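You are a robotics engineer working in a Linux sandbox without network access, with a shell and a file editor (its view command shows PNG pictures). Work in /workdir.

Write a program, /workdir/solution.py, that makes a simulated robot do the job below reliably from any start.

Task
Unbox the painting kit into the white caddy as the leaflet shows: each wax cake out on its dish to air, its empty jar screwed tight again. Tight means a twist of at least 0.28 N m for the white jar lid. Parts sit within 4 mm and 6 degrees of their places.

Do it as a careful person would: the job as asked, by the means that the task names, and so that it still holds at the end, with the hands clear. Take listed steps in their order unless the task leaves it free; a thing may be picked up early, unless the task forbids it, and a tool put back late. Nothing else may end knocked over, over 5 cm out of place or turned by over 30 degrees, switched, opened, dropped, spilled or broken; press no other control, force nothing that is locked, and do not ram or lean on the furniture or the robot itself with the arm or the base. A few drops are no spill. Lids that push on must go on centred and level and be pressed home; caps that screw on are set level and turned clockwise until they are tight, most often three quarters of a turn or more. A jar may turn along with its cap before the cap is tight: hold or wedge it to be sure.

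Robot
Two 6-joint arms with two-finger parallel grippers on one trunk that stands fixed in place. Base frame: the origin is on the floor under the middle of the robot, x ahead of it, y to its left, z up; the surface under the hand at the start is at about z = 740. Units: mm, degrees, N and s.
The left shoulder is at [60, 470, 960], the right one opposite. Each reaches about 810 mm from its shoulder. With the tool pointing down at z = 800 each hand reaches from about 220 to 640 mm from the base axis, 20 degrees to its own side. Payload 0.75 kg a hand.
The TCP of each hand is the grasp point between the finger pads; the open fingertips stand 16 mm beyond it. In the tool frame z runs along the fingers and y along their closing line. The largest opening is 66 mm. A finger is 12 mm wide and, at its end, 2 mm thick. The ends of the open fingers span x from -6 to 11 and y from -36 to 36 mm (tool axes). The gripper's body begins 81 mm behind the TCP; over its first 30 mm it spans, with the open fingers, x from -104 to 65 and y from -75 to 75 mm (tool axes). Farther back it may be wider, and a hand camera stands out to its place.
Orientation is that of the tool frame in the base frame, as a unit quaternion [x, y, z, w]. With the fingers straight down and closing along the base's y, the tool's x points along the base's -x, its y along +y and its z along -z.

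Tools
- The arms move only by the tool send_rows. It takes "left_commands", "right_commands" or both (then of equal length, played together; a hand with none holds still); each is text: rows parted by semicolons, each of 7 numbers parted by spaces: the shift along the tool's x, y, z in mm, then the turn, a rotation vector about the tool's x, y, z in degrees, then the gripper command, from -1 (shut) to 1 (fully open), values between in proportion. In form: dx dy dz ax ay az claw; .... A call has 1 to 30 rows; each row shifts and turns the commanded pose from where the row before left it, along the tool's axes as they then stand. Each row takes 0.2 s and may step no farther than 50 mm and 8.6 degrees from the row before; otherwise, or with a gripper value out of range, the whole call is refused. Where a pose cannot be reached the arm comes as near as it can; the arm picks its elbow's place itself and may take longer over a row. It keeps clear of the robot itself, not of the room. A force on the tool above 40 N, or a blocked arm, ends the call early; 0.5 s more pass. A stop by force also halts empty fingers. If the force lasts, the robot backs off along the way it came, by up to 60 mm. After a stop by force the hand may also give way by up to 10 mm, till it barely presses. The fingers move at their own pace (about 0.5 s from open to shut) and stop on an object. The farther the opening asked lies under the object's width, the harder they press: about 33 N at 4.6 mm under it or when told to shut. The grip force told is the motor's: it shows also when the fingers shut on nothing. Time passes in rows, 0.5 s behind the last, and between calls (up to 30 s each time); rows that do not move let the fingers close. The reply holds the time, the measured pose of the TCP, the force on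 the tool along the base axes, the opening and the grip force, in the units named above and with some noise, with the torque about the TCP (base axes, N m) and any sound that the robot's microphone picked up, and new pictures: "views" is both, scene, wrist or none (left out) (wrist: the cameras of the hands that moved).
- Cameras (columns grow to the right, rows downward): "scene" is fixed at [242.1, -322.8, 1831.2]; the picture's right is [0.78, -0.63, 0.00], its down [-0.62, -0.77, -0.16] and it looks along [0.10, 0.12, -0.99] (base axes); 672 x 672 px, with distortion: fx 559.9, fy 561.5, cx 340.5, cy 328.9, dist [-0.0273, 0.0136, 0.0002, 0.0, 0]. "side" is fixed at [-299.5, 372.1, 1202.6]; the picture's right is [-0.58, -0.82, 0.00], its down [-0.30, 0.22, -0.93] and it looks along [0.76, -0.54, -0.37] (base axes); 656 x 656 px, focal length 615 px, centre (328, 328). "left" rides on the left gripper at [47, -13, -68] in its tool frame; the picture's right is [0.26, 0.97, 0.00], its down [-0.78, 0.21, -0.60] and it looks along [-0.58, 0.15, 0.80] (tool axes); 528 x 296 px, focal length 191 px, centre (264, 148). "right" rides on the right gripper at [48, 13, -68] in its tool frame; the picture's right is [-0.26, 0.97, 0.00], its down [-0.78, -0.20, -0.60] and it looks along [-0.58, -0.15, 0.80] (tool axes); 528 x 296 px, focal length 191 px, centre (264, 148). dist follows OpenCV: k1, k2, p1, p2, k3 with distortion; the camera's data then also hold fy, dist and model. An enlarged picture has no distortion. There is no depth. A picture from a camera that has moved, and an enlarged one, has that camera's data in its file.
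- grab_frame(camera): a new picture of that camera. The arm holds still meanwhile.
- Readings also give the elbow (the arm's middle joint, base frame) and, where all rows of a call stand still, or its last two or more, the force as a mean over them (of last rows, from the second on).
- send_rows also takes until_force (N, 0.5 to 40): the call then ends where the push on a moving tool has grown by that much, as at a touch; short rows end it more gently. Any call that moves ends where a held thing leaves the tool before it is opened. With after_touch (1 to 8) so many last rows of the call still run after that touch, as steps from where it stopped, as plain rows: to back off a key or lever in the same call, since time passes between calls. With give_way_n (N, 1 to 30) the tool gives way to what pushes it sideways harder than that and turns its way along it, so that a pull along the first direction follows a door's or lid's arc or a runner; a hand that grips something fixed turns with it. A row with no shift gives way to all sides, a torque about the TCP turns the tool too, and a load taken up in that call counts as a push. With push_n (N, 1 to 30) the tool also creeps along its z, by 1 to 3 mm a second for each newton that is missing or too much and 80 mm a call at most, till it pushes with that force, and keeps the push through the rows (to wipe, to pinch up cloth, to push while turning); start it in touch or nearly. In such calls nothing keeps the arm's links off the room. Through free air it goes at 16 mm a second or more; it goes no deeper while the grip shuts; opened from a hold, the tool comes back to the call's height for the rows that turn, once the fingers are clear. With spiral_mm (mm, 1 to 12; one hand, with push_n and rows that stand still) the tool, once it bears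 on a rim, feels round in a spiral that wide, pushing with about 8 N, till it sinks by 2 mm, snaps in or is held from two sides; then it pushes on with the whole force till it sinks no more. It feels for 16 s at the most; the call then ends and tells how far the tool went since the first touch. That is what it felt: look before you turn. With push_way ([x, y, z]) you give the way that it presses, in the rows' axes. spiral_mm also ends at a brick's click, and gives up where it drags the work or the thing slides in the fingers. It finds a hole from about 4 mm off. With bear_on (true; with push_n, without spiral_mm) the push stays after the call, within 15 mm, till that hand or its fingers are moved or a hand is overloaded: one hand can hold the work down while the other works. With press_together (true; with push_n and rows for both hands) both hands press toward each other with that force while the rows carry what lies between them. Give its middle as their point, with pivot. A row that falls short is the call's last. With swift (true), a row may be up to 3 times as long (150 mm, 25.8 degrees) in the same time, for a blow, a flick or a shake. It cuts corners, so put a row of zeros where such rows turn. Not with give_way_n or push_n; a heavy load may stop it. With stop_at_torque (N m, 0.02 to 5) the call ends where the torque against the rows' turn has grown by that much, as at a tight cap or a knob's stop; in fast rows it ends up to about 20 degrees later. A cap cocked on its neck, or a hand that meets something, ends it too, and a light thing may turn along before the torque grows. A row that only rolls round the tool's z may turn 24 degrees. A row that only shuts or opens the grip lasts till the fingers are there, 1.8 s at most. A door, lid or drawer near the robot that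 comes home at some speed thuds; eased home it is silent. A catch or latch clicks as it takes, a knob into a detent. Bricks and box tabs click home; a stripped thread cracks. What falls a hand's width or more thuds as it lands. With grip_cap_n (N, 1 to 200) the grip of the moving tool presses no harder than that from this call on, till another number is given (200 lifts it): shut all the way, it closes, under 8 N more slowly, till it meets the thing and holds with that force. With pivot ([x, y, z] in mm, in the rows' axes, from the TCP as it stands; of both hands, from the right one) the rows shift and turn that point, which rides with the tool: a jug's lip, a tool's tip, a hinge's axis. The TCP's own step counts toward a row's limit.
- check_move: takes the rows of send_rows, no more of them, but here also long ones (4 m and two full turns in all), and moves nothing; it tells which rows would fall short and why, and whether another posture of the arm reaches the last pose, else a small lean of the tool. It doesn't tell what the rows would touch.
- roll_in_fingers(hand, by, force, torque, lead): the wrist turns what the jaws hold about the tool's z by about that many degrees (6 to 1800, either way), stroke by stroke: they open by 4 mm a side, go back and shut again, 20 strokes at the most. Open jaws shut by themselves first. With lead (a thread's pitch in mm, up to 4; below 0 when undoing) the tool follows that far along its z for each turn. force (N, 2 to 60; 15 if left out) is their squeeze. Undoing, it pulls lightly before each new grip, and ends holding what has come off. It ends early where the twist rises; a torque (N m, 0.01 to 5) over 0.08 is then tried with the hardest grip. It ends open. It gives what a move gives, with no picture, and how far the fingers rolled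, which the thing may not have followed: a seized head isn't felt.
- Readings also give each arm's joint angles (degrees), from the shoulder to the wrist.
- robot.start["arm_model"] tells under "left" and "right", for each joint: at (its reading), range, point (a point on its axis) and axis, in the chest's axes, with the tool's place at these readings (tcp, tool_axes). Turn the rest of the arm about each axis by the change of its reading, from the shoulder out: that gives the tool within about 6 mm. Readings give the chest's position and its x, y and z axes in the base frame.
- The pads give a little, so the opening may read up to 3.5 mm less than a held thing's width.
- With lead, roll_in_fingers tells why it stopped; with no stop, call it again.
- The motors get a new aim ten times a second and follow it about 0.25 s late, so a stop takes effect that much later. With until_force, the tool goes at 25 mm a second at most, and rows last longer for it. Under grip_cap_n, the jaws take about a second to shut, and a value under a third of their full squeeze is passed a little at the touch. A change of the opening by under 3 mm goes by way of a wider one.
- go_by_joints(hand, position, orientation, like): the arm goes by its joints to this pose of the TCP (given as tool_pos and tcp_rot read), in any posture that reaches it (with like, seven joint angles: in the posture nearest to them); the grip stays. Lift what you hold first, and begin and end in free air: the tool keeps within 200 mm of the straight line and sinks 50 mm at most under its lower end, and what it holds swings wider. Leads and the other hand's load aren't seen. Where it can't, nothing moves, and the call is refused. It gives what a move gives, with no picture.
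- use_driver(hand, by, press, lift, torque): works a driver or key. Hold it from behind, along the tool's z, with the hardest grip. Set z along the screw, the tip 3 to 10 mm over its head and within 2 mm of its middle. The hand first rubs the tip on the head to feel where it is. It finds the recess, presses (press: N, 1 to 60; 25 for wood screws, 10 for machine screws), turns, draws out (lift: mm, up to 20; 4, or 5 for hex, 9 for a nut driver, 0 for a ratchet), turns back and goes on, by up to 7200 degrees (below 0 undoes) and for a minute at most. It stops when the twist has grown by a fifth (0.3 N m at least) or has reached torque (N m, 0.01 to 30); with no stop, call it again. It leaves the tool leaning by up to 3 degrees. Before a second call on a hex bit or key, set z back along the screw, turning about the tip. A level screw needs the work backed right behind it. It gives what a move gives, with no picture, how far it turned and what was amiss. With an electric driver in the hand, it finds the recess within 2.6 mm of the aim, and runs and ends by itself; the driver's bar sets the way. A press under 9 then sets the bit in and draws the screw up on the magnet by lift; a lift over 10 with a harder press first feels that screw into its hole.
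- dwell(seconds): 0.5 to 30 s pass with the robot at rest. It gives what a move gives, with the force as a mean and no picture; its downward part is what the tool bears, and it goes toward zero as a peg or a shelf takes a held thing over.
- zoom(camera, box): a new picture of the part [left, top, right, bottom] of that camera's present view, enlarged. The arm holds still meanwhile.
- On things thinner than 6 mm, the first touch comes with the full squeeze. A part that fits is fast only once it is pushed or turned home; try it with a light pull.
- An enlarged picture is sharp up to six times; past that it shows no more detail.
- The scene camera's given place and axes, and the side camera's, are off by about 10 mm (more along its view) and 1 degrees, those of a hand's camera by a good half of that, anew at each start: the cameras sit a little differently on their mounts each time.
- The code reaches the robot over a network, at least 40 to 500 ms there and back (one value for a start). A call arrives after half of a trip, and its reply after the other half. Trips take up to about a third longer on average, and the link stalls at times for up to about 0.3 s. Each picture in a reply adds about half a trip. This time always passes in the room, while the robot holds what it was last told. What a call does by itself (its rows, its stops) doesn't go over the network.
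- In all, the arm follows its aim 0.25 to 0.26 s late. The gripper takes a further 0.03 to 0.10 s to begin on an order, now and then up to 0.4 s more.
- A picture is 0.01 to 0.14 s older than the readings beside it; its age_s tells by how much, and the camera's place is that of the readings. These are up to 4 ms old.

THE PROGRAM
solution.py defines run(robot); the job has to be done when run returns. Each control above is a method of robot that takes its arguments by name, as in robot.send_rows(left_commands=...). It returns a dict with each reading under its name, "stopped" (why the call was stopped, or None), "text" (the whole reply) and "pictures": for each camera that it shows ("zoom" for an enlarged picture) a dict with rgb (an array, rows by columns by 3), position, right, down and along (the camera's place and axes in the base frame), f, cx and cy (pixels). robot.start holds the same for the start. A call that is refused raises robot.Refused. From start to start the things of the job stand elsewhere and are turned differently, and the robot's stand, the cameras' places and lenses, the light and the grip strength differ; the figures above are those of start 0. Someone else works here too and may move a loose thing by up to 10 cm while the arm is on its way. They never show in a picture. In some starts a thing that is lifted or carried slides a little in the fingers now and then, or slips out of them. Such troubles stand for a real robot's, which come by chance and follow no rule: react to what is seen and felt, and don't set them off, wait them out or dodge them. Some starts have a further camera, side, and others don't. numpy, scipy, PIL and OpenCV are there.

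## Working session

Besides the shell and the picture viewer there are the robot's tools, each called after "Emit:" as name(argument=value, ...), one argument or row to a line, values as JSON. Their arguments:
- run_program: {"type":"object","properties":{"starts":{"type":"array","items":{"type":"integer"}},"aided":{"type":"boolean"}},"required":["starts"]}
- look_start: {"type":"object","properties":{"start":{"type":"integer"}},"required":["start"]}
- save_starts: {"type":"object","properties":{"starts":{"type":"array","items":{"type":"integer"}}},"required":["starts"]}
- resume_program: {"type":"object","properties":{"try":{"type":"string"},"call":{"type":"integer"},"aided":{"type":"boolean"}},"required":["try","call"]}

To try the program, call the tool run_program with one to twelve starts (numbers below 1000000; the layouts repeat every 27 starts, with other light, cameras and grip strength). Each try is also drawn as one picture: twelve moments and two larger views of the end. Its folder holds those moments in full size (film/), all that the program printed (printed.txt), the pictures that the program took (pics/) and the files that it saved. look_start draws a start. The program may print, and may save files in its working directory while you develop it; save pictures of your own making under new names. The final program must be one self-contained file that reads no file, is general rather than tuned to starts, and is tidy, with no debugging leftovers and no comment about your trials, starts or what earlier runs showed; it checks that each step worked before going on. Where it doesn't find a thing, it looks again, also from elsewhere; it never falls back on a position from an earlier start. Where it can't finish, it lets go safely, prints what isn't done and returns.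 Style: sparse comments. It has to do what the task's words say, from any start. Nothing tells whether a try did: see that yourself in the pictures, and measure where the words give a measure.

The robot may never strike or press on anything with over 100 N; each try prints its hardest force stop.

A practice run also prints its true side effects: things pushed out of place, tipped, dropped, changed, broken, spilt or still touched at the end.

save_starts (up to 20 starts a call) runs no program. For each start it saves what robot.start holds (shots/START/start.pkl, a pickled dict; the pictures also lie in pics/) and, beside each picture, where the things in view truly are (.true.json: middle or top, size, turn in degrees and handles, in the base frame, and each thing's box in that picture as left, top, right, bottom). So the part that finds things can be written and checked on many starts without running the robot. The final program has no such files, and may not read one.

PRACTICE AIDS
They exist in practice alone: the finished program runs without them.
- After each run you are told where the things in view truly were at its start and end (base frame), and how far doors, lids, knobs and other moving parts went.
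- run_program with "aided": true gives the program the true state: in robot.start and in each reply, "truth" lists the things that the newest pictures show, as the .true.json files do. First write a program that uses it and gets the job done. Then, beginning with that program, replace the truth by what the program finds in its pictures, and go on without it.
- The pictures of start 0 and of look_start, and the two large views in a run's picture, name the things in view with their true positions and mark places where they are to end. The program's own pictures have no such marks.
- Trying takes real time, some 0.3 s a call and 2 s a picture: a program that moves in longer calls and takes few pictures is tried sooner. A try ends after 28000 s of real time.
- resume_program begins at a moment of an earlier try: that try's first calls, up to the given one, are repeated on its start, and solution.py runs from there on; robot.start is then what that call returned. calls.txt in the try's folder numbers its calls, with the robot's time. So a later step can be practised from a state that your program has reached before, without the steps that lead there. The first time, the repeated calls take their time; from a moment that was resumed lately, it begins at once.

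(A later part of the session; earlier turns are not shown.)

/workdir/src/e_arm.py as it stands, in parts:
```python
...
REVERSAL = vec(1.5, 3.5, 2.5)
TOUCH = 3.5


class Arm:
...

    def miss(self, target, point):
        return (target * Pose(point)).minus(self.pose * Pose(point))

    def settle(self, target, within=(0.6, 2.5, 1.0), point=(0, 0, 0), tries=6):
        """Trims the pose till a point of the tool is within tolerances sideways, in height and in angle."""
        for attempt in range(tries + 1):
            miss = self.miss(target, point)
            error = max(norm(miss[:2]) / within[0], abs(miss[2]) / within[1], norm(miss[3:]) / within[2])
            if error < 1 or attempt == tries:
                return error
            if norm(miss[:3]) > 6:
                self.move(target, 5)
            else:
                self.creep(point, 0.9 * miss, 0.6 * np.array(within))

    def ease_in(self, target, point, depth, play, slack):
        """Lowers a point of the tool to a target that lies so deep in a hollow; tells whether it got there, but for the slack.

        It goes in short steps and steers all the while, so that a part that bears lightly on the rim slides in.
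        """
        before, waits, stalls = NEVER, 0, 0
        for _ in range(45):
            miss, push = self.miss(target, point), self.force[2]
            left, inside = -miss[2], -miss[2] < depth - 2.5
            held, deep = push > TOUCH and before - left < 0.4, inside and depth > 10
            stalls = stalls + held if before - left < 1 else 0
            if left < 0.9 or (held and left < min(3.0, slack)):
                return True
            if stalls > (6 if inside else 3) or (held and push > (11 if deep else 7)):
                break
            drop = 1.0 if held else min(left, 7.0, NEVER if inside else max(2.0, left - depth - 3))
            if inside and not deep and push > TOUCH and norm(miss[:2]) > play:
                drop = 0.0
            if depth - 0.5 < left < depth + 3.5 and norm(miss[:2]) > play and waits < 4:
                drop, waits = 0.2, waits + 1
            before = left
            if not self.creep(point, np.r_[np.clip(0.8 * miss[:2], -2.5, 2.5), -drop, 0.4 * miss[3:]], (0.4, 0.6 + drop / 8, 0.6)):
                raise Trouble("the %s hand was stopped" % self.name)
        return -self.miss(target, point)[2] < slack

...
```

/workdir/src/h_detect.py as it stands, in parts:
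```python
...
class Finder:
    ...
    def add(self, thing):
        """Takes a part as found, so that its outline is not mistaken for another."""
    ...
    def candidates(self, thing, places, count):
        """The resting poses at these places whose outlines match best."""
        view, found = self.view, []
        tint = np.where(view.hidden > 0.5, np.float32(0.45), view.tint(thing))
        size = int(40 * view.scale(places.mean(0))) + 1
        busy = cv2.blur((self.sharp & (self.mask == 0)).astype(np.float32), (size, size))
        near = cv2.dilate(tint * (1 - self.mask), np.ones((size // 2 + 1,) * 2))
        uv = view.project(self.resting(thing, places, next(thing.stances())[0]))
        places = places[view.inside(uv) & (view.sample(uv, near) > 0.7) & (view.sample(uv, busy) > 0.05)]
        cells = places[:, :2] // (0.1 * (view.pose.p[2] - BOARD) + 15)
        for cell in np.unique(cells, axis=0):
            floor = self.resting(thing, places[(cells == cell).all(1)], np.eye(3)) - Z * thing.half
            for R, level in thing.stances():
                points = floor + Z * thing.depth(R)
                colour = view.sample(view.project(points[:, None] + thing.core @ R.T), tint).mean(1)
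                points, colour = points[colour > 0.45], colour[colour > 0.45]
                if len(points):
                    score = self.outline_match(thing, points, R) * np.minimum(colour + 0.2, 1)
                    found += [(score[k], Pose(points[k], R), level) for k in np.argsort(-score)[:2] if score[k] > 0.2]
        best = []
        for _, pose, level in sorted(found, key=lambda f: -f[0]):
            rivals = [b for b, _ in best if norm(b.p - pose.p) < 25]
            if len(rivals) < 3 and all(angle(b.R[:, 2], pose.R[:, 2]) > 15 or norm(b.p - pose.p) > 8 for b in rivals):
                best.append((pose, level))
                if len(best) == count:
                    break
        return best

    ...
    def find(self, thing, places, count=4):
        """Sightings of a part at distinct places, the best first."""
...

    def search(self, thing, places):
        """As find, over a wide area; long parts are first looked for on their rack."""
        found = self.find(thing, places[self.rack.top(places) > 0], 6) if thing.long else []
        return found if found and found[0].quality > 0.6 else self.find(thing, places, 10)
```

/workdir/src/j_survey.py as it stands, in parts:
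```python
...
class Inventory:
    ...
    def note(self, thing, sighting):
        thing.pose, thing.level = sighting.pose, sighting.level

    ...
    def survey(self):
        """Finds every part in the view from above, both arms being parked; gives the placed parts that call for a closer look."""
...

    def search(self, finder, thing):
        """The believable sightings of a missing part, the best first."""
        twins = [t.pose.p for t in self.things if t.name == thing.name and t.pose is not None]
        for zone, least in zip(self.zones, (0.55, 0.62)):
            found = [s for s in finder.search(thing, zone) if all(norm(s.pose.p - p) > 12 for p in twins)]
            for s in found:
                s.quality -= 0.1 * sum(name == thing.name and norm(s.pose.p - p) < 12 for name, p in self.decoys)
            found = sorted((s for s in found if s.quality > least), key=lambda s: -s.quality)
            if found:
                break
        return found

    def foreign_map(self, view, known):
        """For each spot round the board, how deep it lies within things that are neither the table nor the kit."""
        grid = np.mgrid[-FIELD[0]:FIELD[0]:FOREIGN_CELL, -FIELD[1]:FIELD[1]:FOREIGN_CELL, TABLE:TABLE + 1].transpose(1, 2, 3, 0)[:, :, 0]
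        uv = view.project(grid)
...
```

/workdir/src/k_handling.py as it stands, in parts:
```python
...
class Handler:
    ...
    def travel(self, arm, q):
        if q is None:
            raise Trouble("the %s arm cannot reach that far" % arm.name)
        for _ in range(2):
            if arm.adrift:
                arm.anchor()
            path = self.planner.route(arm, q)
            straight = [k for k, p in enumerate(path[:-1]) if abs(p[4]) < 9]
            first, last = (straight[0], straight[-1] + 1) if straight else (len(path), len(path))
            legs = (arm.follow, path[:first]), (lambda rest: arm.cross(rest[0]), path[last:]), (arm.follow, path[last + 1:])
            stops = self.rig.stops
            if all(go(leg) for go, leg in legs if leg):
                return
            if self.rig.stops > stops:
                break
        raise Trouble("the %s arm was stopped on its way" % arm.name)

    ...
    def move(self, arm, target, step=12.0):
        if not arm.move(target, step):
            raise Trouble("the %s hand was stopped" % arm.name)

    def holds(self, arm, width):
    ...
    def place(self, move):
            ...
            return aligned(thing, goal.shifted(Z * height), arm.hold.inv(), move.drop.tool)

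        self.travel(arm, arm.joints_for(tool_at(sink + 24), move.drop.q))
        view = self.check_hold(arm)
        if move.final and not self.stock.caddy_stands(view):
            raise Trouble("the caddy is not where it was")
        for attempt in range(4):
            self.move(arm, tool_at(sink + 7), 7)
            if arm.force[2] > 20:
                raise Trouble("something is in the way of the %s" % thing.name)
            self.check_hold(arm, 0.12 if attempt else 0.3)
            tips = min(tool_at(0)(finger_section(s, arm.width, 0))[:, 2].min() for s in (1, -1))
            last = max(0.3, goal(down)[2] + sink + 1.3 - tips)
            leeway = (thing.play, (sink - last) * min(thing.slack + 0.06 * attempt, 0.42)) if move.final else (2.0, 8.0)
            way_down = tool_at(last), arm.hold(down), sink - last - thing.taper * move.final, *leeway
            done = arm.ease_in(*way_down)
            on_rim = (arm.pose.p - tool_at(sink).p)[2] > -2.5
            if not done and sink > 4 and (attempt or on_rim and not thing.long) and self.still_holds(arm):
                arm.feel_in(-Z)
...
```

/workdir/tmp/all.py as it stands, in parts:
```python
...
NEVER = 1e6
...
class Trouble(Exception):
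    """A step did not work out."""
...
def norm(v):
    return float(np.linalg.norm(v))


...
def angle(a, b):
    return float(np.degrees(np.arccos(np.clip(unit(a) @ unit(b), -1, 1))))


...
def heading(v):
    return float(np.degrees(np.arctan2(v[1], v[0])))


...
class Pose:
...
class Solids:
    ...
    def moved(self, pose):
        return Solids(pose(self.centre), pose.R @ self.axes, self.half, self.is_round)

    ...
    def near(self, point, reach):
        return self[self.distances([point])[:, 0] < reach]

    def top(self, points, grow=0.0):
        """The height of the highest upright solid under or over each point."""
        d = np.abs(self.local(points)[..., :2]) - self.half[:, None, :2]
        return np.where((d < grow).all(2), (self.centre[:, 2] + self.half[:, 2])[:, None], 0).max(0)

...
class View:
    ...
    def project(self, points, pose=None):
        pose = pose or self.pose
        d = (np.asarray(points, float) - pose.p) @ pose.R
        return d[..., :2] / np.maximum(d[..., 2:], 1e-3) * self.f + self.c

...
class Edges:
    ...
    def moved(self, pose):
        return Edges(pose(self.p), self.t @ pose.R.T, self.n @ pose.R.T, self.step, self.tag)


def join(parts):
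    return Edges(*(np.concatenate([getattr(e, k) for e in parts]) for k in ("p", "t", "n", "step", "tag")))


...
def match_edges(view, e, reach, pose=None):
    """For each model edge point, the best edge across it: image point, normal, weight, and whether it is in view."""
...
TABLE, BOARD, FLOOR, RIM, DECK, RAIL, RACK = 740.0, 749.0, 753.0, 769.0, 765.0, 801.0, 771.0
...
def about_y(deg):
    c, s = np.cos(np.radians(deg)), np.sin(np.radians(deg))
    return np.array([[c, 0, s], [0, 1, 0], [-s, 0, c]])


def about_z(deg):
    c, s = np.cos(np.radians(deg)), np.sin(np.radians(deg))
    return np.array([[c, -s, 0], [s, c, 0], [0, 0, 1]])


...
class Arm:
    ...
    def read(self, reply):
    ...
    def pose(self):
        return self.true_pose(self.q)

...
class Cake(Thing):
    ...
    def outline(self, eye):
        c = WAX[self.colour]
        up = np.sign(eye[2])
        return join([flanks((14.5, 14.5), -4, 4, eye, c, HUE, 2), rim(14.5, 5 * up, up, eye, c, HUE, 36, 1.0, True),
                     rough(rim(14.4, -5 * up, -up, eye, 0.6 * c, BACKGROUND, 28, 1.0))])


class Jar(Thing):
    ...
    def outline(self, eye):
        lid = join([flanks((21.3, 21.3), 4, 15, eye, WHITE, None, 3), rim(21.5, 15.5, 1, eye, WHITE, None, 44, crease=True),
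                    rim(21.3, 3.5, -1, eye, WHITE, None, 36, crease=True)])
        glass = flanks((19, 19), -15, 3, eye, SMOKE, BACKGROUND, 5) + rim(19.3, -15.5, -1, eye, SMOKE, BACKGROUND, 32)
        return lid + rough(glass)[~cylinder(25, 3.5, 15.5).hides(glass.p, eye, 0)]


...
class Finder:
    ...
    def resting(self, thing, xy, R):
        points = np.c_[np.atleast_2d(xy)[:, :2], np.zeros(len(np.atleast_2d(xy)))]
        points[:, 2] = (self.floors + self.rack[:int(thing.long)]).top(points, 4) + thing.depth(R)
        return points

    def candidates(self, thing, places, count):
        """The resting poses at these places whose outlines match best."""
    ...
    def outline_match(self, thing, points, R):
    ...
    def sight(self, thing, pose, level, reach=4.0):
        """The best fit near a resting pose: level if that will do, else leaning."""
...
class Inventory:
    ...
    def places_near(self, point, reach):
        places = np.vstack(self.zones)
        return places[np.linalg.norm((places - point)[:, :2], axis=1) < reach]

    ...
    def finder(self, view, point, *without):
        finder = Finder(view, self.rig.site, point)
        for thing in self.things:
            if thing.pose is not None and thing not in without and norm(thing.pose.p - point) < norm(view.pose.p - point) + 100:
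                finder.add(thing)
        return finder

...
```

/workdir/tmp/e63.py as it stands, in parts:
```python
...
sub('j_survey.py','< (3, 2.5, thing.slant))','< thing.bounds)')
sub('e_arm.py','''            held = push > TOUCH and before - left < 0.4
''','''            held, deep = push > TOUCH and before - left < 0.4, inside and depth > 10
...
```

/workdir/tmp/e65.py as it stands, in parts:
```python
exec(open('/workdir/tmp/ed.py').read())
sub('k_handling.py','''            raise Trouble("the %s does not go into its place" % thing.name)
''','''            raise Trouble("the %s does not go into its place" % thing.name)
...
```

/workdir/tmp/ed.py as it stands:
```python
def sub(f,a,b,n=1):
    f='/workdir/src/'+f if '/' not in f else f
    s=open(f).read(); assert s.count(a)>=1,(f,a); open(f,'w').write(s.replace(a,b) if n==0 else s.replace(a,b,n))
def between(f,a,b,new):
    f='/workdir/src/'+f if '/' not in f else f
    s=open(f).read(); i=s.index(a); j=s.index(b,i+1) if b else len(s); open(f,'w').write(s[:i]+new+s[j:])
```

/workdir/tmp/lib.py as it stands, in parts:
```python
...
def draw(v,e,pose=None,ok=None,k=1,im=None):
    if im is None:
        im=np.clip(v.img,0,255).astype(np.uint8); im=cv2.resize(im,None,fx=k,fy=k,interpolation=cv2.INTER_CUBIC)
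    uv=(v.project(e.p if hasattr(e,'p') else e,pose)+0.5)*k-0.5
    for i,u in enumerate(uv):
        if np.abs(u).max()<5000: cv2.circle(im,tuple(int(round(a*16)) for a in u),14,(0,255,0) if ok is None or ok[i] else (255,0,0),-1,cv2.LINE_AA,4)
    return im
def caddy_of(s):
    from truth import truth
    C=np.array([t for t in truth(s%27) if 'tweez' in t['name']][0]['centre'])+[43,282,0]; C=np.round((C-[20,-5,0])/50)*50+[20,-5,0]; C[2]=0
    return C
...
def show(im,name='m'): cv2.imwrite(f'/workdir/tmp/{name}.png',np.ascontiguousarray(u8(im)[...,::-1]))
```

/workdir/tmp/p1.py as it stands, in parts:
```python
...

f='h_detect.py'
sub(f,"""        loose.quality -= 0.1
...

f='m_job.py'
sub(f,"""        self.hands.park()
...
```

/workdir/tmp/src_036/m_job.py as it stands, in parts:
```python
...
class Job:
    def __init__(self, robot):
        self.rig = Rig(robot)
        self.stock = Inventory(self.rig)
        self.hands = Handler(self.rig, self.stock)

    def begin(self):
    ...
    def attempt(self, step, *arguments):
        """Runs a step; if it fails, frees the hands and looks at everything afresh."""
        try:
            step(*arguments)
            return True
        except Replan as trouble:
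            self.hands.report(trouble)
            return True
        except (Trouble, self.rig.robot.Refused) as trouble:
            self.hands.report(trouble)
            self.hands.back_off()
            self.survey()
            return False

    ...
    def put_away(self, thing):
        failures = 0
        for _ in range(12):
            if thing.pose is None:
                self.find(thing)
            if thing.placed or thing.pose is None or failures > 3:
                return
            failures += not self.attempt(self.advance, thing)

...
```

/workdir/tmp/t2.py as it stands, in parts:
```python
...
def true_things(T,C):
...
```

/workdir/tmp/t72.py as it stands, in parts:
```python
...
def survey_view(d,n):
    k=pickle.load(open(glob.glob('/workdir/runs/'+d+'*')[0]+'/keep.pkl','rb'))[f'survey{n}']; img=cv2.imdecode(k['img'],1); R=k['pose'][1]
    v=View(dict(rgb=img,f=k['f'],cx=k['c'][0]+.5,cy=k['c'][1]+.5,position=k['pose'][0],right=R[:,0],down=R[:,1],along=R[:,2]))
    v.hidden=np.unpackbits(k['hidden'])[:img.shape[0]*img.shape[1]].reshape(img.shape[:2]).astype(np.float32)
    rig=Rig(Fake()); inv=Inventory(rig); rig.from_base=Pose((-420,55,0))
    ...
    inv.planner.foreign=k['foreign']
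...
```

```bash
cd /workdir; cat > tmp/t73.py <<'EOF'
exec(open('/workdir/tmp/t72.py').read().split("if __name__=='__main__' and sys")[0])
v,inv,k=survey_view('037_start171',0); th=inv.things[3]; th.pose=None
f=inv.finder(v,DECK*Z)
for c,_ in f.candidates(th,inv.zones[0],40): print(c.p.round(),round(angle(c.R[:,2],Z)),round(heading(c.R[:,2])),f.outline_match(th,c.p[None],c.R))
s=f.sight(th,Pose((-83.5,237.6,773.3),about_z(-15)@about_y(82.5)),True); P=s.pose
print('true',P.p,heading(P.R[:,2]),f.outline_match(th,P.p[None],P.R))
for h in (-22.5,-11.25,0):
  R=about_z(h)@about_y(82.5)
  pts=f.resting(th,inv.places_near(P.p,6),R); sc=f.outline_match(th,pts,R); print(h,sc.max(),pts[sc.argmax()])
e=th.outline(P.inv()(v.pose.p)).moved(P); ok=match_edges(v,e,2)[2]>0.3
import copy
u=v.project(P.p).astype(int); w=copy.copy(v); a=u-70; w.img=v.img[a[1]:a[1]+140,a[0]:a[0]+140]; w.c=v.c-a
m=cv2.resize(f.mask[a[1]:a[1]+140,a[0]:a[0]+140]*255,None,fx=4,fy=4)
show(np.hstack([draw(w,e,ok=ok,k=4),np.dstack([m]*3)]))
EOF
python3 tmp/t73.py
```

```text
[  58. -122.  816.] 0 0 [0.7]
[  58. -120.  822.] 20 -120 [0.58]
[ 90. 185. 774.] 20 180 [0.64]
[  55. -130.  822.] 20 90 [0.61]
[-148.  188.  774.] 20 -30 [0.58]
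[ -25. -272.  774.] 83 0 [0.59]
[ 88. 175. 790.] 20 -150 [0.59]
[ -38. -260.  774.] 20 150 [0.51]
[ -25. -328.  774.] 83 0 [0.58]
[ 38. -90. 786.] 83 0 [0.57]
[  25. -122.  786.] 20 180 [0.53]
[ -55. -275.  774.] 83 -90 [0.52]
[ -35. -310.  774.] 20 180 [0.57]
[ 10. 445. 761.] 20 -60 [0.48]
[225.  28. 761.] 83 -11 [0.6]
[ 85. 175. 790.] 20 150 [0.53]
[ 225. -212.  756.] 0 0 [0.56]
[155. 290. 761.] 20 -120 [0.54]
[ 35.  40. 786.] 83 0 [0.54]
[-150.  180.  790.] 20 0 [0.54]
[ 35.  55. 786.] 83 0 [0.54]
[ 225. -278.  761.] 20 120 [0.56]
[222.  12. 761.] 83 -11 [0.54]
[220.  32. 761.] 83 -34 [0.45]
[  60. -280.  774.] 83 0 [0.53]
[222.  45. 761.] 83 -34 [0.43]
[-85. 238. 774.] 83 -11 [0.53]
[ 225. -150.  761.] 20 -30 [0.55]
[ -38. -255.  774.] 20 -150 [0.53]
[-145.  188.  768.] 0 0 [0.55]
[ -75. -310.  768.] 0 0 [0.52]
[ 85. 190. 768.] 0 0 [0.52]
[   0. -310.  768.] 0 0 [0.5]
[-98. 190. 774.] 20 -90 [0.49]
[ 12. 445. 761.] 20 -120 [0.53]
[  92. -195.  774.] 20 -150 [0.47]
[ -75. -258.  768.] 0 0 [0.51]
[ 222. -215.  761.] 20 30 [0.55]
[ 225. -210.  761.] 20 -120 [0.49]
[-142.  175.  790.] 20 30 [0.51]
true [-83.42 237.64 773.3 ] -12.57151480901006 [0.61]
-22.5 0.448753952870884 [-85.   235.   773.86]
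-11.25 0.5299084892364777 [-85.   237.5  773.86]
0 0.3908000811272609 [-85.   232.5  773.86]
```

```bash
cd /workdir; python3 - <<'EOF'
import glob,re,numpy as np
R=[]
for d in sorted(glob.glob('runs/03[3-7]*')):
    L=open(d+'/out.txt').read().split('\n')
    for i,l in enumerate(L):
        m=re.match(r'  settle \[(.*?)\] -> \[(.*?)\] (\S+) in (\d+) F \[(.*?)\]',l)
        if m:
            a,b,F=[np.array(m.group(k).split(),float) for k in (1,2,5)]
            R.append((np.linalg.norm(a),np.linalg.norm(b[:3]),np.linalg.norm(F),d[5:],i,a,F))
print(len(R)); big=[r for r in R if r[0]>6]; print(len(big))
for r in sorted(R,key=lambda r:-r[1])[:12]: print(r)
print()
for r in sorted(R,key=lambda r:-r[2])[:12]: print(r)
EOF
python3 - <<'EOF'
import pickle,numpy as np
L=pickle.load(open('/workdir/runs/037_start171/log.pkl','rb'))
for i in list(range(38,50))+[61,62]:
    e=L[i]; print(i+1,e['c'],np.round(e['pose']['left'][0],1),e['r'].get('left_ft_force'),e['r'].get('stopped'))
EOF
```

```text
1730
74
(np.float64(25.66191536109493), np.float64(25.626817984291378), np.float64(6.8833131557412095), '037_start171', 39, array([  1.97,  16.07, -19.91]), array([ 0.3, -4.5,  5.2]))
(np.float64(1.5582361823549087), np.float64(4.446998988081738), np.float64(6.334824385884742), '034_start111', 153, array([ 0.18, -0.34,  1.51]), array([-5. ,  3.7,  1.2]))
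(np.float64(4.7153366793899245), np.float64(3.530325764005356), np.float64(0.6708203932499369), '037_start171', 75, array([ 0.46, -2.58,  3.92]), array([0. , 0.3, 0.6]))
(np.float64(1.8569060288555261), np.float64(3.331801314604459), np.float64(8.5492689745966), '034_start118', 163, array([ 0.58,  1.06, -1.41]), array([-8.2,  2.4,  0.3]))
(np.float64(5.112934578106784), np.float64(3.192553836664309), np.float64(5.975784467331466), '036_start158', 534, array([1.98, 3.56, 3.09]), array([-3.3, -4.9,  0.9]))
(np.float64(1.7548789132017057), np.float64(3.1671596107553532), np.float64(3.6193922141707713), '037_start191', 236, array([0.3 , 1.5 , 0.86]), array([-0.5, -3.3,  1.4]))
(np.float64(1.7817126592130395), np.float64(3.100612842649014), np.float64(1.3190905958272918), '036_start162', 266, array([ 0.97, -1.44, -0.4 ]), array([-0.5, -1. ,  0.7]))
(np.float64(1.9695938667654305), np.float64(3.025822202311299), np.float64(2.2869193252058544), '035_start149', 184, array([ 0.56, -1.31, -1.36]), array([0.1, 2.1, 0.9]))
(np.float64(2.628954164682222), np.float64(2.9730792118609957), np.float64(6.155485358604957), '037_start179', 222, array([1.25, 0.8 , 2.17]), array([-5. , -3.5,  0.8]))
(np.float64(2.2435908717945883), np.float64(2.9364093720052042), np.float64(1.969771560359221), '037_start191', 308, array([-1.02, -1.17, -1.62]), array([-1. , -1.2,  1.2]))
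(np.float64(2.3058620947489463), np.float64(2.8925594203058305), np.float64(1.3038404810405297), '037_start192', 37, array([ 0.  , -2.01,  1.13]), array([0. , 0.1, 1.3]))
(np.float64(2.825491107754544), np.float64(2.825491107754544), np.float64(2.1908902300206643), '036_start156', 308, array([-1.08, -0.33, -2.59]), array([ 0.4, -0.8,  2. ]))

(np.float64(1.7816004041310722), np.float64(1.490704531421301), np.float64(11.027692415006868), '033_start81', 264, array([-0.4 , -0.54, -1.65]), array([-6.4, -1.2,  8.9]))
(np.float64(1.958187937865005), np.float64(1.2059850745345069), np.float64(10.735455276791946), '033_start90', 200, array([-0.95, -1.58, -0.66]), array([3.6, 2.5, 9.8]))
(np.float64(1.6312571838922274), np.float64(0.8888756943465155), np.float64(10.584894897919394), '033_start93', 116, array([ 0.55, -1.48,  0.41]), array([-9. ,  5.2,  2. ]))
(np.float64(2.1582863572751414), np.float64(0.9113177272499422), np.float64(10.317945531936093), '034_start124', 260, array([-1.89, -0.45, -0.94]), array([ 9.3, -3.4, -2.9]))
(np.float64(2.014373351690297), np.float64(2.014373351690297), np.float64(9.47100839404126), '034_start118', 151, array([0.88, 0.57, 1.72]), array([-8.9,  3.2,  0.5]))
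(np.float64(2.3908575867248976), np.float64(2.323402677109588), np.float64(9.464142856064674), '034_start123', 95, array([ 0.2 ,  1.31, -1.99]), array([-7.7,  5.2,  1.8]))
(np.float64(1.2507197927593534), np.float64(1.2507197927593534), np.float64(9.235799911215054), '037_start192', 29, array([-0.75,  0.93, -0.37]), array([-5.1,  7.7,  0. ]))
(np.float64(1.5891507165778833), np.float64(0.8700574693662483), np.float64(9.154780172128657), '035_start148', 43, array([-0.07,  0.71,  1.42]), array([-5.6, -6.9,  2.2]))
(np.float64(2.1329791372631846), np.float64(0.8395832299420946), np.float64(9.07909687138539), '036_start168', 210, array([ 0.36, -1.18,  1.74]), array([-6.3,  6.5,  0.7]))
(np.float64(1.9098952850876405), np.float64(1.7081861725233582), np.float64(8.987769467448528), '034_start118', 209, array([ 0.82, -0.13, -1.72]), array([-3.4, -1.9,  8.1]))
(np.float64(2.32202497833249), np.float64(0.5771481612203231), np.float64(8.919080670113933), '035_start149', 43, array([0.01, 1.39, 1.86]), array([-3.7, -8.1,  0.5]))
(np.float64(1.3816656614391196), np.float64(0.5594640292279746), np.float64(8.866228059327145), '034_start126', 154, array([-1.05,  0.63, -0.64]), array([-7.4,  4.8,  0.9]))
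39 grab_frame [-111.4  226.3  804.7] None None
40 send_rows [-114.6  211.7  799.9] [-5.2, -1.7, 30.6] None
41 send_rows [-114.   211.4  799.8] [-4.1, -2.9, 35.4] None
42 send_rows [-114.2  211.2  799.9] [-1.4, 0.4, 3.2] stopped in row 9 (left hand): the force on the tool passed its limit at 40 N (the readings are from after the stop); the commanded pose is now the measured one
43 go_by_joints [-113.8  210.7  799.6] [1.4, -5.0, 5.7] None
44 go_by_joints [-113.6  212.3  800.3] [-1.8, 1.5, 3.6] None
45 send_rows [-113.3  211.9  799.9] [-1.6, 0.4, 3.4] stopped in row 9 (left hand): the force on the tool passed its limit at 40 N (the readings are from after the stop); the commanded pose is now the measured one
46 go_by_joints [-113.1  211.5  799.7] [1.8, -4.5, 6.7] None
47 go_by_joints [-113.1  211.4  799.7] [0.3, -4.5, 5.2] None
48 send_rows [-117.1  203.5  796.3] [-1.0, -0.1, -0.3] stopped in row 10 (left hand): the force on the tool passed its limit at 40 N (the readings are from after the stop); the commanded pose is now the measured one
49 go_by_joints [-116.9  202.8  795.9] [1.2, -3.7, 1.6] None
50 go_by_joints [-116.9  202.8  795.8] [1.7, -4.2, 1.5] None
62 grab_frame [-117.3  229.7  800.3] None None
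63 send_rows [-115.   228.1  792.4] [2.8, -2.8, -2.7] stopped in row 4 (left hand): the force on the tool passed its limit at 40 N (the readings are from after the stop); the commanded pose is now the measured one
```

```bash
cd /workdir; python3 - <<'EOF'
import glob,re,numpy as np,pickle
R=[]
for d in sorted(glob.glob('runs/03[457]*')):
    L=pickle.load(open(d+'/log.pkl','rb'))
    for i,e in enumerate(L):
        for a in ('left','right'):
            F=e['r'].get(a+'_ft_force')
            if F is not None and a+'_commands' in e['k']: R.append((round(float(np.linalg.norm(F)),1),d[5:],i+1,a,F,e['k'][a+'_commands'].count(';')+1))
R.sort(key=lambda r:-r[0]); print(len(R))
for r in R[:22]: print(r)
EOF
```

```text
7456
(35.8, '037_start171', 41, 'left', [-4.1, -2.9, 35.4], 9)
(31.1, '037_start171', 40, 'left', [-5.2, -1.7, 30.6], 5)
(18.5, '034_start126', 357, 'right', [-9.4, -9.9, 12.5], 1)
(16.9, '037_start191', 133, 'right', [3.2, 16.3, 2.9], 7)
(16.8, '037_start171', 61, 'left', [-7.2, 4.0, 14.6], 16)
(16.4, '034_start126', 358, 'right', [-7.2, -9.1, 11.6], 1)
(16.3, '034_start124', 343, 'right', [-5.4, -1.1, 15.3], 5)
(15.5, '034_start126', 383, 'right', [-3.7, -0.2, 15.1], 1)
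(14.7, '034_start130', 420, 'right', [-7.1, -4.4, 12.1], 1)
(14.2, '034_start130', 430, 'right', [-6.8, -3.4, 12.0], 1)
(12.8, '034_start130', 388, 'right', [-4.1, -5.0, 11.1], 1)
(12.6, '034_start124', 292, 'left', [12.1, -3.1, -1.8], 5)
(12.1, '035_start140', 395, 'right', [-1.1, -1.5, 12.0], 1)
(12.1, '037_start191', 242, 'right', [1.9, 11.7, 2.3], 7)
(12.0, '037_start180', 297, 'right', [-6.9, -7.5, 6.3], 1)
(11.8, '034_start124', 273, 'left', [2.2, -3.7, 11.0], 1)
(11.6, '035_start140', 394, 'right', [-2.8, -2.5, 11.0], 1)
(11.4, '034_start130', 419, 'right', [-5.3, -2.5, 9.8], 1)
(11.3, '034_start126', 356, 'right', [-5.2, -8.7, 5.0], 1)
(11.2, '035_start154', 166, 'left', [2.4, -0.3, 10.9], 1)
(11.1, '034_start124', 274, 'left', [1.3, -3.4, 10.5], 1)
(11.1, '034_start124', 534, 'right', [-3.1, -3.8, 10.0], 1)
```

```bash
cd /workdir; cat > tmp/e1.py <<'EOF'
exec(open('/workdir/tmp/ed.py').read())
sub('e_arm.py','''TOUCH = 3.5
''','''TOUCH, BLOCKED = 3.5, 22.0
''')
sub('e_arm.py','''    def miss(self, target, point):''','''    def check_free(self, stops):
        """Gives up the step if the hand bears on something, or if the count of stops has grown."""
        if self.rig.stops > stops or norm(self.force) > BLOCKED:
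            raise Trouble("something is in the way of the %s hand" % self.name)

    def miss(self, target, point):''')
sub('e_arm.py','''        for attempt in range(tries + 1):
            miss = self.miss(target, point)
''','''        stops = self.rig.stops
        for attempt in range(tries + 1):
            self.check_free(stops)
            miss = self.miss(target, point)
''')
sub('e_arm.py','''        before, waits, stalls = NEVER, 0, 0
        for _ in range(45):
''','''        before, waits, stalls, stops = NEVER, 0, 0, self.rig.stops
        for _ in range(45):
''')
sub('e_arm.py','''(0.4, 0.6 + drop / 8, 0.6)):
                raise Trouble("the %s hand was stopped" % self.name)''','''(0.4, 0.6 + drop / 8, 0.6)):
                self.check_free(stops)
                break''')
sub('k_handling.py','''            if arm.force[2] > 20:
                raise Trouble("something is in the way of the %s" % thing.name)
''','')
sub('k_handling.py','''        if not arm.move(target, step):
            raise Trouble("the %s hand was stopped" % arm.name)
''','''        stops = self.rig.stops
        arrived = arm.move(target, step)
        arm.check_free(stops)
        if not arrived:
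            raise Trouble("the %s arm cannot reach that far" % arm.name)
''')
sub('h_detect.py','''            if len(rivals) < 3 and all(''','''            if len(rivals) < 3 + count // 20 and all(''')
between('h_detect.py','''    def search(self, thing, places):''',None,'''    def search(self, thing, places):
        """As find, over a wide area and ever more thoroughly; long parts are first looked for on their rack."""
        for where, count in [(places[self.rack.top(places) > 0], 6)] * thing.long + [(places, 10), (places, 60)]:
            found = self.find(thing, where, count)
            if found and found[0].quality > 0.6:
                break
        return found
''')
sub('m_job.py','''        self.hands = Handler(self.rig, self.stock)
''','''        self.hands, self.sought = Handler(self.rig, self.stock), set()
''')
sub('m_job.py','''        self.survey()
        if isinstance(thing, Cake):''','''        self.sought.add(thing)
        self.survey()
        if isinstance(thing, Cake):''')
sub('m_job.py','''        for _ in range(12):
            if thing.pose is None:
''','''        for _ in range(12):
            for other in self.stock.things:
                if other.pose is None and other not in self.sought and other is not thing and not isinstance(other, Cake):
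                    self.find(other)
            if thing.pose is None:
''')
EOF
python3 tmp/e1.py; sed -n '/def search/,$p' src/h_detect.py; sed -n '/def survey/,/def foreign_map/p' src/j_survey.py | grep -n "found" 
```

```text
    def search(self, thing, places):
        """As find, over a wide area and ever more thoroughly; long parts are first looked for on their rack."""
        for where, count in [(places[self.rack.top(places) > 0], 6)] * thing.long + [(places, 10), (places, 60)]:
            found = self.find(thing, where, count)
            if found and found[0].quality > 0.6:
                break
        return found
30:            found = {}
33:                    if thing.name not in found:
34:                        found[thing.name] = self.search(finder, thing)
35:                    if found[thing.name]:
36:                        self.note(thing, found[thing.name].pop(0))
51:            found = [s for s in finder.search(thing, zone) if all(norm(s.pose.p - p) > 12 for p in twins)]
52:            for s in found:
54:            found = sorted((s for s in found if s.quality > least), key=lambda s: -s.quality)
55:            if found:
57:        return found
```

```bash
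cd /workdir; cat > tmp/e1.py <<'EOF'
exec(open('/workdir/tmp/ed.py').read())
between('h_detect.py','''
    def search(self, thing, places):''',None,'')
between('j_survey.py','''    def search(self, finder, thing):''','''    def foreign_map''','''    def search(self, finder, thing):
        """The believable sightings of a missing part, the best first; the search widens till there is one."""
        twins = [t.pose.p for t in self.things if t.name == thing.name and t.pose is not None]
        near, *far = self.zones
        rack = [(near[finder.rack.top(near) > 0], 6, 0.6)] * thing.long
        for places, count, least in rack + [(near, 10, 0.65), (near, 60, 0.55)] + [(zone, 10, 0.62) for zone in far]:
            found = [s for s in finder.find(thing, places, count) if all(norm(s.pose.p - p) > 12 for p in twins)]
            for s in found:
                s.quality -= 0.1 * sum(name == thing.name and norm(s.pose.p - p) < 12 for name, p in self.decoys)
            found = sorted((s for s in found if s.quality > least), key=lambda s: -s.quality)
            if found:
                break
        return found

''')
sub('j_survey.py','''                    if thing.name not in found:
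''','''                    if not found.get(thing.name):
''')
EOF
python3 tmp/e1.py; ./build.sh; grep -n "\.search(" src/*.py; cat > tmp/t74.py <<'EOF'
# first-survey benchmark on debug runs
exec(open('/workdir/tmp/t72.py').read().split("if __name__=='__main__' and sys")[0])
exec(open('/workdir/tmp/t2.py').read().split("\n",2)[2].split("def survey_truth")[0])
import time
for d in sys.argv[1:]:
    d=d.split('/')[-1]
    try: v,inv,k=survey_view(d,0)
    except Exception as e: continue
    if not k['truth']: continue
    C=caddy_of(int(d.split('start')[1])); T=true_things(k['truth'],C); inv.rig.from_base=Pose(-C)
    for t in inv.things: t.pose=None; t.level=True
    inv.planner.foreign=None; inv.overhead.mosaic=lambda **k: v; inv.overhead.refine=lambda v:None
    Q={}; note=inv.note
    def n2(th,s): Q[th]=s.quality; note(th,s)
    inv.note=n2
    t0=time.time(); inv.survey(); out=[]
    for th in inv.things:
        c=[t for t in T if t.name==th.name]
        if th.pose is None: out.append(th.name+' MISSING'); continue
        if not c: out.append(f'{th.name} unlisted q{Q[th]:.2f} {th.pose.p.round()}'); continue
        t=min(c,key=lambda t:norm(t.pose.p-th.pose.p)); tilt=angle(th.pose.R[:,2],Z)
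        if norm(th.pose.p-t.pose.p)>3 or abs(tilt-t.t['tilt'])>5 or Q[th]<0.68: out.append(f"{th.name} q{Q[th]:.2f} d{np.round(th.pose.p-t.pose.p)} tilt {tilt:.0f}/{t.t['tilt']}")
    print(d,'L%d'%(int(d.split('start')[1])%27),f'{time.time()-t0:.0f}s','; '.join(out),flush=True)
EOF
(python3 tmp/t74.py runs/037* runs/033* runs/032* > tmp/o74a.txt 2>&1 &); timeout 570 python3 tmp/t74.py runs/034* runs/035* runs/036* > tmp/o74b.txt 2>&1; cat tmp/o74a.txt tmp/o74b.txt
```

```text
src/j_survey.py:178:                        found[thing.name] = self.search(finder, thing)
037_start171 L9 57s 
037_start179 L17 23s 
037_start180 L18 24s 
037_start184 L22 24s 
037_start186 L24 24s blue wax cake q0.68 d[-0. -0. -0.] tilt 0/0; blue tube q0.70 d[-2. -2.  6.] tilt 96/90
037_start191 L2 23s blue wax cake MISSING
037_start192 L3 21s jar q0.87 d[ -51. -219.   -9.] tilt 0/82
037_start193 L4 22s pink wax cake MISSING; blue tube q0.81 d[-1.  3.  5.] tilt 7/0
033_start79 L25 23s lilac tray q0.89 d[-0. -0.  4.] tilt 6/0
033_start81 L0 23s lilac tray q0.60 d[ 1. -1. -0.] tilt 0/0
033_start83 L2 28s blue wax cake MISSING; lilac tray q0.66 d[-3. -1.  7.] tilt 7/0
033_start85 L4 23s pink wax cake MISSING
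033_start87 L6 23s 
033_start88 L7 21s 
033_start90 L9 21s 
033_start93 L12 21s pink wax cake q0.63 d[ 0. -1.  0.] tilt 0/0
032_start54 L0 21s 
032_start55 L1 23s pink wax cake MISSING
032_start56 L2 21s blue wax cake MISSING
032_start57 L3 20s 
034_start111 L3 26s 
034_start118 L10 26s 
034_start123 L15 24s pink wax cake q0.62 d[-0.  0.  0.] tilt 0/0
034_start124 L16 23s lilac tray q0.86 d[ 1. -1.  4.] tilt 21/11
034_start125 L17 25s 
034_start126 L18 24s pink tube q0.66 d[ 0.  0. -0.] tilt 0/0
034_start130 L22 24s 
034_start132 L24 23s 
035_start136 L1 23s 
035_start140 L5 25s pink wax cake q0.87 d[-0. -1.  2.] tilt 8/0
035_start143 L8 25s 
035_start146 L11 23s 
035_start148 L13 23s 
035_start149 L14 23s 
035_start151 L16 21s lilac tray q0.76 d[ 0. -1.  4.] tilt 6/11
035_start154 L19 24s 
036_start155 L20 21s blue tube q0.74 d[-2.  1.  4.] tilt 98/90
036_start156 L21 22s 
036_start158 L23 23s lilac tray q0.80 d[-0. -1.  3.] tilt 6/0
036_start161 L26 20s lilac tray q0.78 d[ 1. -1.  5.] tilt 17/0
036_start162 L0 21s 
036_start168 L6 22s 
```

```bash
cd /workdir; grep -n "^SURVEY\|^TRANSFER" runs/037_start180/out.txt | cut -c1-170 | head -14; grep "^SURVEY" runs/037_start192/out.txt | cut -c1-200
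```

```text
1:SURVEY 13 t 6.1 C [ 470. -105.    0.] []
13:TRANSFER 13 t 6.1 real 126 pink wax cake left 24 24 [-104.92  330.05  762.  ] -> [-61.  36. 766.] final 1+1 q [ 52.  23. 126. -50.  27. -77.] [ 55.  55.  58.  14.  46.
35:TRANSFER 47 t 92.6 real 209 blue wax cake right 34 34 [-104.9  234.1  758. ] -> [-61. -36. 766.] final 0+0 q [  68.   57.   60.  -24.   33. -139.] [ 56.  52.  68. -27.
57:SURVEY 86 t 147.6 C [ 470. -105.    0.] [('caddy', array([-2.75,  0.31,  0.  ]))]
69:TRANSFER 86 t 147.6 real 294 jar right 12 12 [-146.81  118.78  764.49] -> [ -63.22 -104.99  772.5 ] final 0+0 q [ 57.  46.  73.  15.  55. 116.] [33. 36. 90. 10. 63. 29
95:TRANSFER 135 t 232.5 real 414 jar right 12 12 [-163.75   -0.05  764.47] -> [-64.27 105.01 772.5 ] final 0+0 q [ 62.  33.  98. -13.  50. -75.] [ 51.  49.  66.  10.  55.
121:SURVEY 193 t 322.1 C [ 470. -105.    0.] [('caddy', array([-2.75,  0.31,  0.  ]))]
133:TRANSFER 193 t 322.1 real 552 lilac tray left -25 -25 [ 59.97 281.96 761.07] -> [ -4.05  62.31 768.  ] final 3+4 q [ 25.  43.  83.  31.  47. -86.] [ 48.  59.  50.  20
150:TRANSFER 221 t 362.2 real 596 lilac tray left 15 15 [-113.15  317.91  761.03] -> [-140.19   89.63  757.  ]  0+0 q [ 48.  33. 102. -14.  55. -43.] [ 58.  45.  78.  11.
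167:TRANSFER 239 t 394.2 real 630 lilac tray right 0 0 [-140.27   90.38  757.07] -> [ -3.44 -61.69 768.  ] final 0+0 q [ 61.  46.  74.   3.  60. -29.] [ 38.  40.  84.   3
184:SURVEY 273 t 435.2 C [ 470. -105.    0.] [('caddy', array([-2.75,  0.31,  0.  ]))]
196:TRANSFER 273 t 435.2 real 685 pink tube right 52 52 [  80.94 -254.78  780.01] -> [ 61.73 105.63 803.  ] final 0+1 q [-6. 55. 65. 50. 86. 52.] [ 54.  52.  67. -62.  38
216:TRANSFER 303 t 488.7 real 753 blue tube right 0 -0 [-160.88 -107.93  776.  ] -> [  62.78 -104.36  803.  ] final 0+0 q [ 45.  19. 118.   3.  43.  39.] [  28.   44.   6
233:SURVEY 339 t 535.1 C [ 470. -105.    0.] [('caddy', array([-2.75,  0.31,  0.  ]))]
SURVEY 11 t 6.6 C [420. -55.   0.] []
SURVEY 68 t 134.6 C [420. -55.   0.] [('caddy', array([0.77, 0.74, 0.  ]))]
SURVEY 179 t 333.0 C [420. -55.   0.] [('caddy', array([0.77, 0.74, 0.  ]))]
SURVEY 260 t 476.9 C [420. -55.   0.] [('caddy', array([0.77, 0.74, 0.  ]))]
SURVEY 324 t 583.5 C [420. -55.   0.] [('caddy', array([0.77, 0.74, 0.  ]))]
SURVEY 395 t 698.5 C [420. -55.   0.] [('caddy', array([0.77, 0.74, 0.  ])), ('right carton', array([ -25.  , -283.57,    0.  ]))]
SURVEY 433 t 758.0 C [420. -55.   0.] [('caddy', array([0.77, 0.74, 0.  ])), ('right carton', array([ -25.  , -283.57,    0.  ]))]
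```

```bash
cd /workdir; sed -n 13,56p runs/037_start180/out.txt | cut -c1-420
```

```text
TRANSFER 13 t 6.1 real 126 pink wax cake left 24 24 [-104.92  330.05  762.  ] -> [-61.  36. 766.] final 1+1 q [ 52.  23. 126. -50.  27. -77.] [ 55.  55.  58.  14.  46. 147.]
  grip 15 (40,) 40.0 F [-4.9  8.4 -2.1]
  grip 17 (66.0,) 66.0 F [ 1.5 -2.   1. ]
  look 19 left  [-10.67  -1.96  -2.66   0.68   0.48   0.77] F [ 1.5 -2.   1. ]
  look 21 left  [ 0.58  1.2  -0.23 -0.22  0.32 -0.  ] F [-3.1  3.8 -0.6]
  look 23 left  [-2.9   1.43 -0.04  0.26  0.13  0.16] F [ 2.9 -3.3 -2.4]
  seek pink wax cake q 0.83 shown 1.00 tint 0.77 [-104.44  330.3   762.05] tilt 0.0 err [0.56 0.3  0.05] true tilt 0 yaw -90.0 
  settle [ 0.72 -1.29  0.45] -> [-0.49 -0.17  1.27  0.12 -0.08  0.16] 0.4 in 1 F [-0.9  1.5  1.5]
  settle [-0.75  2.21 -2.05] -> [ 1.37  0.87  1.31  0.11  0.01 -0.06] 0.8 in 1 F [0.  1.  0.6]
  look 28 left  [-0.17  0.19 -0.28  0.09  0.    0.02] F [0.  1.  0.6]
  settle [1.27 0.55 1.53] -> [ 0.35 -1.59  1.3  -0.84  0.85 -0.59] 1.6 in 3 F [-0.8  2.   1.6]
  grip 32 (0, 5) 27.7 F [-1.2  1.6  3.3]
  look 37 left  [ 1.05  0.76  0.34  0.02 -0.34  0.03] F [-3.3  5.2  0.8]
  hold q 0.71 shown 0.28 d [-0.23  0.03 -0.06 -0.   -0.    0.  ] w 27.7 [-61.59  38.13 790.58] tilt 0.6 err [0.41 0.13 0.58] true tilt 1 yaw -177.0
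  look 39 left  [ 0.19 -0.35  0.25  0.01 -0.06 -0.01] F [-4.8  6.9  1.1]
  hold q 0.73 shown 0.31 d [-0.2  -0.02 -0.05  0.   -0.    0.  ] w 27.7 [-61.42  37.63 775.66] tilt 0.6 err [ 0.58 -0.37 -0.34] true tilt 1 yaw -177.0
  ease True (np.float64(0.5616678538685846), 1.5, np.float64(0.23590049862480555)) (-0.6 2.0 6.0 F0) (-0.2 0.5 3.4 F2) (1.8 -2.2 3.8 F2) (-1.5 0.4 2.0 F1) (-0.9 0.3 1.5 F1) (0.3 0.2 -0.9 F1)
  settle [-0.32 -0.07  1.33] -> [-0.32 -0.07  1.33 -0.48  0.01 -0.14] 0.9 in 0 F [-3.1  5.3  1.3]
  grip 45 (41,) 40.7 F [0.5 0.3 0.4]
  look 47 left  [ 2.25  0.16 -0.08  0.04 -0.22 -0.17] F [ 1.1 -1.1 -3.4]
  seek pink wax cake q 0.96 shown 1.00 tint 1.00 [-60.45  37.18 765.99] tilt 0.0 err [ 3.55  0.18 -0.01] true tilt 0 yaw -176.0 
  => placed [1.3  0.01 0.01]
TRANSFER 47 t 92.6 real 209 blue wax cake right 34 34 [-104.9  234.1  758. ] -> [-61. -36. 766.] final 0+0 q [  68.   57.   60.  -24.   33. -139.] [ 56.  52.  68. -27.  82. -45.]
  grip 51 (40,) 40.0 F [-3.5 -4.1 -0.6]
  grip 53 (66.0,) 66.0 F [-4.5 -4.3 -0.9]
  look 55 right  [-2.81 -2.19 -1.23 -2.14 -1.45  1.25] F [-4.5 -4.3 -0.9]
  look 57 right  [ 0.23 -0.63 -0.27 -0.02  0.01  0.06] F [ 4.7  3.6 -0.6]
  look 60 right  [-6.37 -0.63 -1.65 -0.01  0.11  0.25] F [-3.2 -5.2  1.9]
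  seek blue wax cake q 0.96 shown 1.00 tint 0.84 [-104.6   233.95  757.98] tilt 0.0 err [ 0.4  -0.05 -0.02] true tilt 0 yaw -90.0 
  settle [0.59 2.17 0.56] -> [ 0.22  0.02  0.02 -0.13 -0.13  0.05] 0.2 in 1 F [-3.1 -6.2  2.2]
  settle [ 0.08 -0.    0.66] -> [ 0.08 -0.    0.66 -0.29 -0.05 -0.02] 0.3 in 0 F [-1.7 -4.5  2.9]
  look 64 right  [ 0.01 -0.18 -0.14 -0.   -0.04 -0.09] F [-1.7 -4.5  2.9]
  settle [-0.12  0.19  0.73] -> [-0.12  0.19  0.73 -0.29 -0.01  0.07] 0.7 in 0 F [-1.7 -4.5  2.9]
  grip 65 (0, 5) 27.7 F [-2.  -6.1  0.2]
  look 68 right  [ 1.05 -0.57  0.85 -0.11 -0.11 -0.21] F [ 0.4 -1.1  2.2]
  hold q 0.84 shown 0.47 d [ 0.27 -0.03  0.04  0.01  0.01  0.  ] w 27.7 [-57.61 -35.82 796.11] tilt 0.3 err [2.39 0.18 0.11] true tilt 0 yaw 156.0
  look 70 right  [-0.05 -0.02  0.   -0.04 -0.03 -0.02] F [-0.1  1.1  1.3]
  hold q 0.76 shown 0.33 d [-0.02 -0.03 -0.05  0.01  0.    0.  ] w 27.7 [-58.88 -37.16 778.02] tilt 0.2 err [ 3.12 -0.16  0.02] true tilt 0 yaw 156.0
  ease True (np.float64(0.8988576034033713), 1.5, np.float64(0.37752019342941595)) (2.2 -1.1 8.9 F0) (1.0 -0.8 4.3 F2) (-0.9 0.3 1.7 F1) (0.0 0.4 0.1 F2)
  settle [ 0.07 -0.46  0.47] -> [ 0.07 -0.46  0.47 -0.01  0.41  0.21] 0.3 in 0 F [-0.1  0.1  2.1]
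  grip 74 (41,) 40.6 F [0.8 0.6 1.2]
  look 76 right  [-0.07 -0.23  0.15 -0.12  0.06  0.15] F [ 2.   0.8 -2.8]
  seek blue wax cake q 0.96 shown 1.00 tint 0.96 [-60.56 -35.6  765.86] tilt 0.0 err [ 2.44  0.4  -0.14] true tilt 0 yaw 156.0 
  => placed [0.59 0.14 0.01]
```

```bash
cd /workdir; for d in runs/03[3457]*; do echo "$(basename $d) $(grep '^SURVEY' $d/out.txt | grep -o "caddy', array([^)]*)" | uniq | sed 's/caddy., array//' | tr -d ' ' | tr '\n' ' ')"; done | grep "("; python3 - <<'EOF'
import glob,re,numpy as np
for d in sorted(glob.glob('/workdir/runs/03[57]*')):
    L=open(d+'/out.txt').read().split('\n'); cake=False; out=[]
    for i,l in enumerate(L):
        if l.startswith('TRANSFER'): cake='cake' in l and 'final' in l
        if cake and l.startswith('  ease'):
            last=re.findall(r'\((\S+) (\S+) (\S+) F',l)[-1]; dep=re.search(r'\(([-\d.]+)',l.replace('np.float64(','')).group(1)
            m=re.match(r'  settle \[(.*?)\] -> \[(.*?)\]',L[i+1]); s=[k for k in L[i:i+6] if 'seek' in k]
            out.append(f"d{float(dep):.1f} e{last[2]} s{-float(m.group(2).split()[2])+.5:.1f} {re.search(r'err (.*?\])',s[0]).group(1) if s else ''}" if m else 'x')
    print(d[-12:],' | '.join(out))
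EOF
```

```text
033_start79 ([0.23,1.37,0.]) 
034_start111 ([-0.83,0.71,0.]) 
034_start124 ([-2.06,1.37,0.]) ([-2.29,0.51,0.]) 
034_start126 ([-1.02,0.22,0.]) 
035_start146 ([-3.47,-1.27,0.]) 
035_start149 ([0.61,0.1,0.]) 
037_start180 ([-2.75,0.31,0.]) 
037_start192 ([0.77,0.74,0.]) 
035_start136 x | x
035_start140 x | x
035_start143 x | x
035_start146 x | x
035_start148 x | x
035_start149 x | x
035_start151 x | x
035_start154 x | x
037_start171 d1.4 e0.3 s0.3 [-0.37  0.13 -0.02] | d2.3 e0.3 s0.3 [ 0.29 -0.24 -0.05]
037_start179 d0.4 e-0.4 s-0.4 [-0.23  0.21 -0.1 ] | d0.6 e0.6 s0.7 [-0.03 -0.35 -0.07]
037_start180 d0.6 e-0.9 s-0.8 [ 3.55  0.18 -0.01] | d0.9 e0.1 s0.0 [ 2.44  0.4  -0.14]
037_start184 d1.6 e0.2 s0.2 [0.53 0.15 0.  ] | d-0.7 e0.1 s0.1 [-0.24 -0.37 -0.05]
037_start186 d0.9 e-1.1 s-1.1 [ 0.46  0.54 -0.12] | d0.4 e-0.5 s-0.4 [-0.14  0.44 -0.05]
037_start191 d0.9 e-0.6 s-0.6 [-0.05  0.33 -0.05] | d0.8 e0.3 s0.3 [ 0.18 -0.31 -0.01]
037_start192 d1.4 e0.9 s0.9 [ 0.26  0.27 -0.1 ] | d2.3 e-1.5 s-2.0 [-0.44 -1.11 -0.14]
037_start193 d-0.6 e0.1 s0.2 [ 0.27  0.2  -0.03] | d1.2 e0.5 s0.5 [ 0.16  0.32 -0.04]
```

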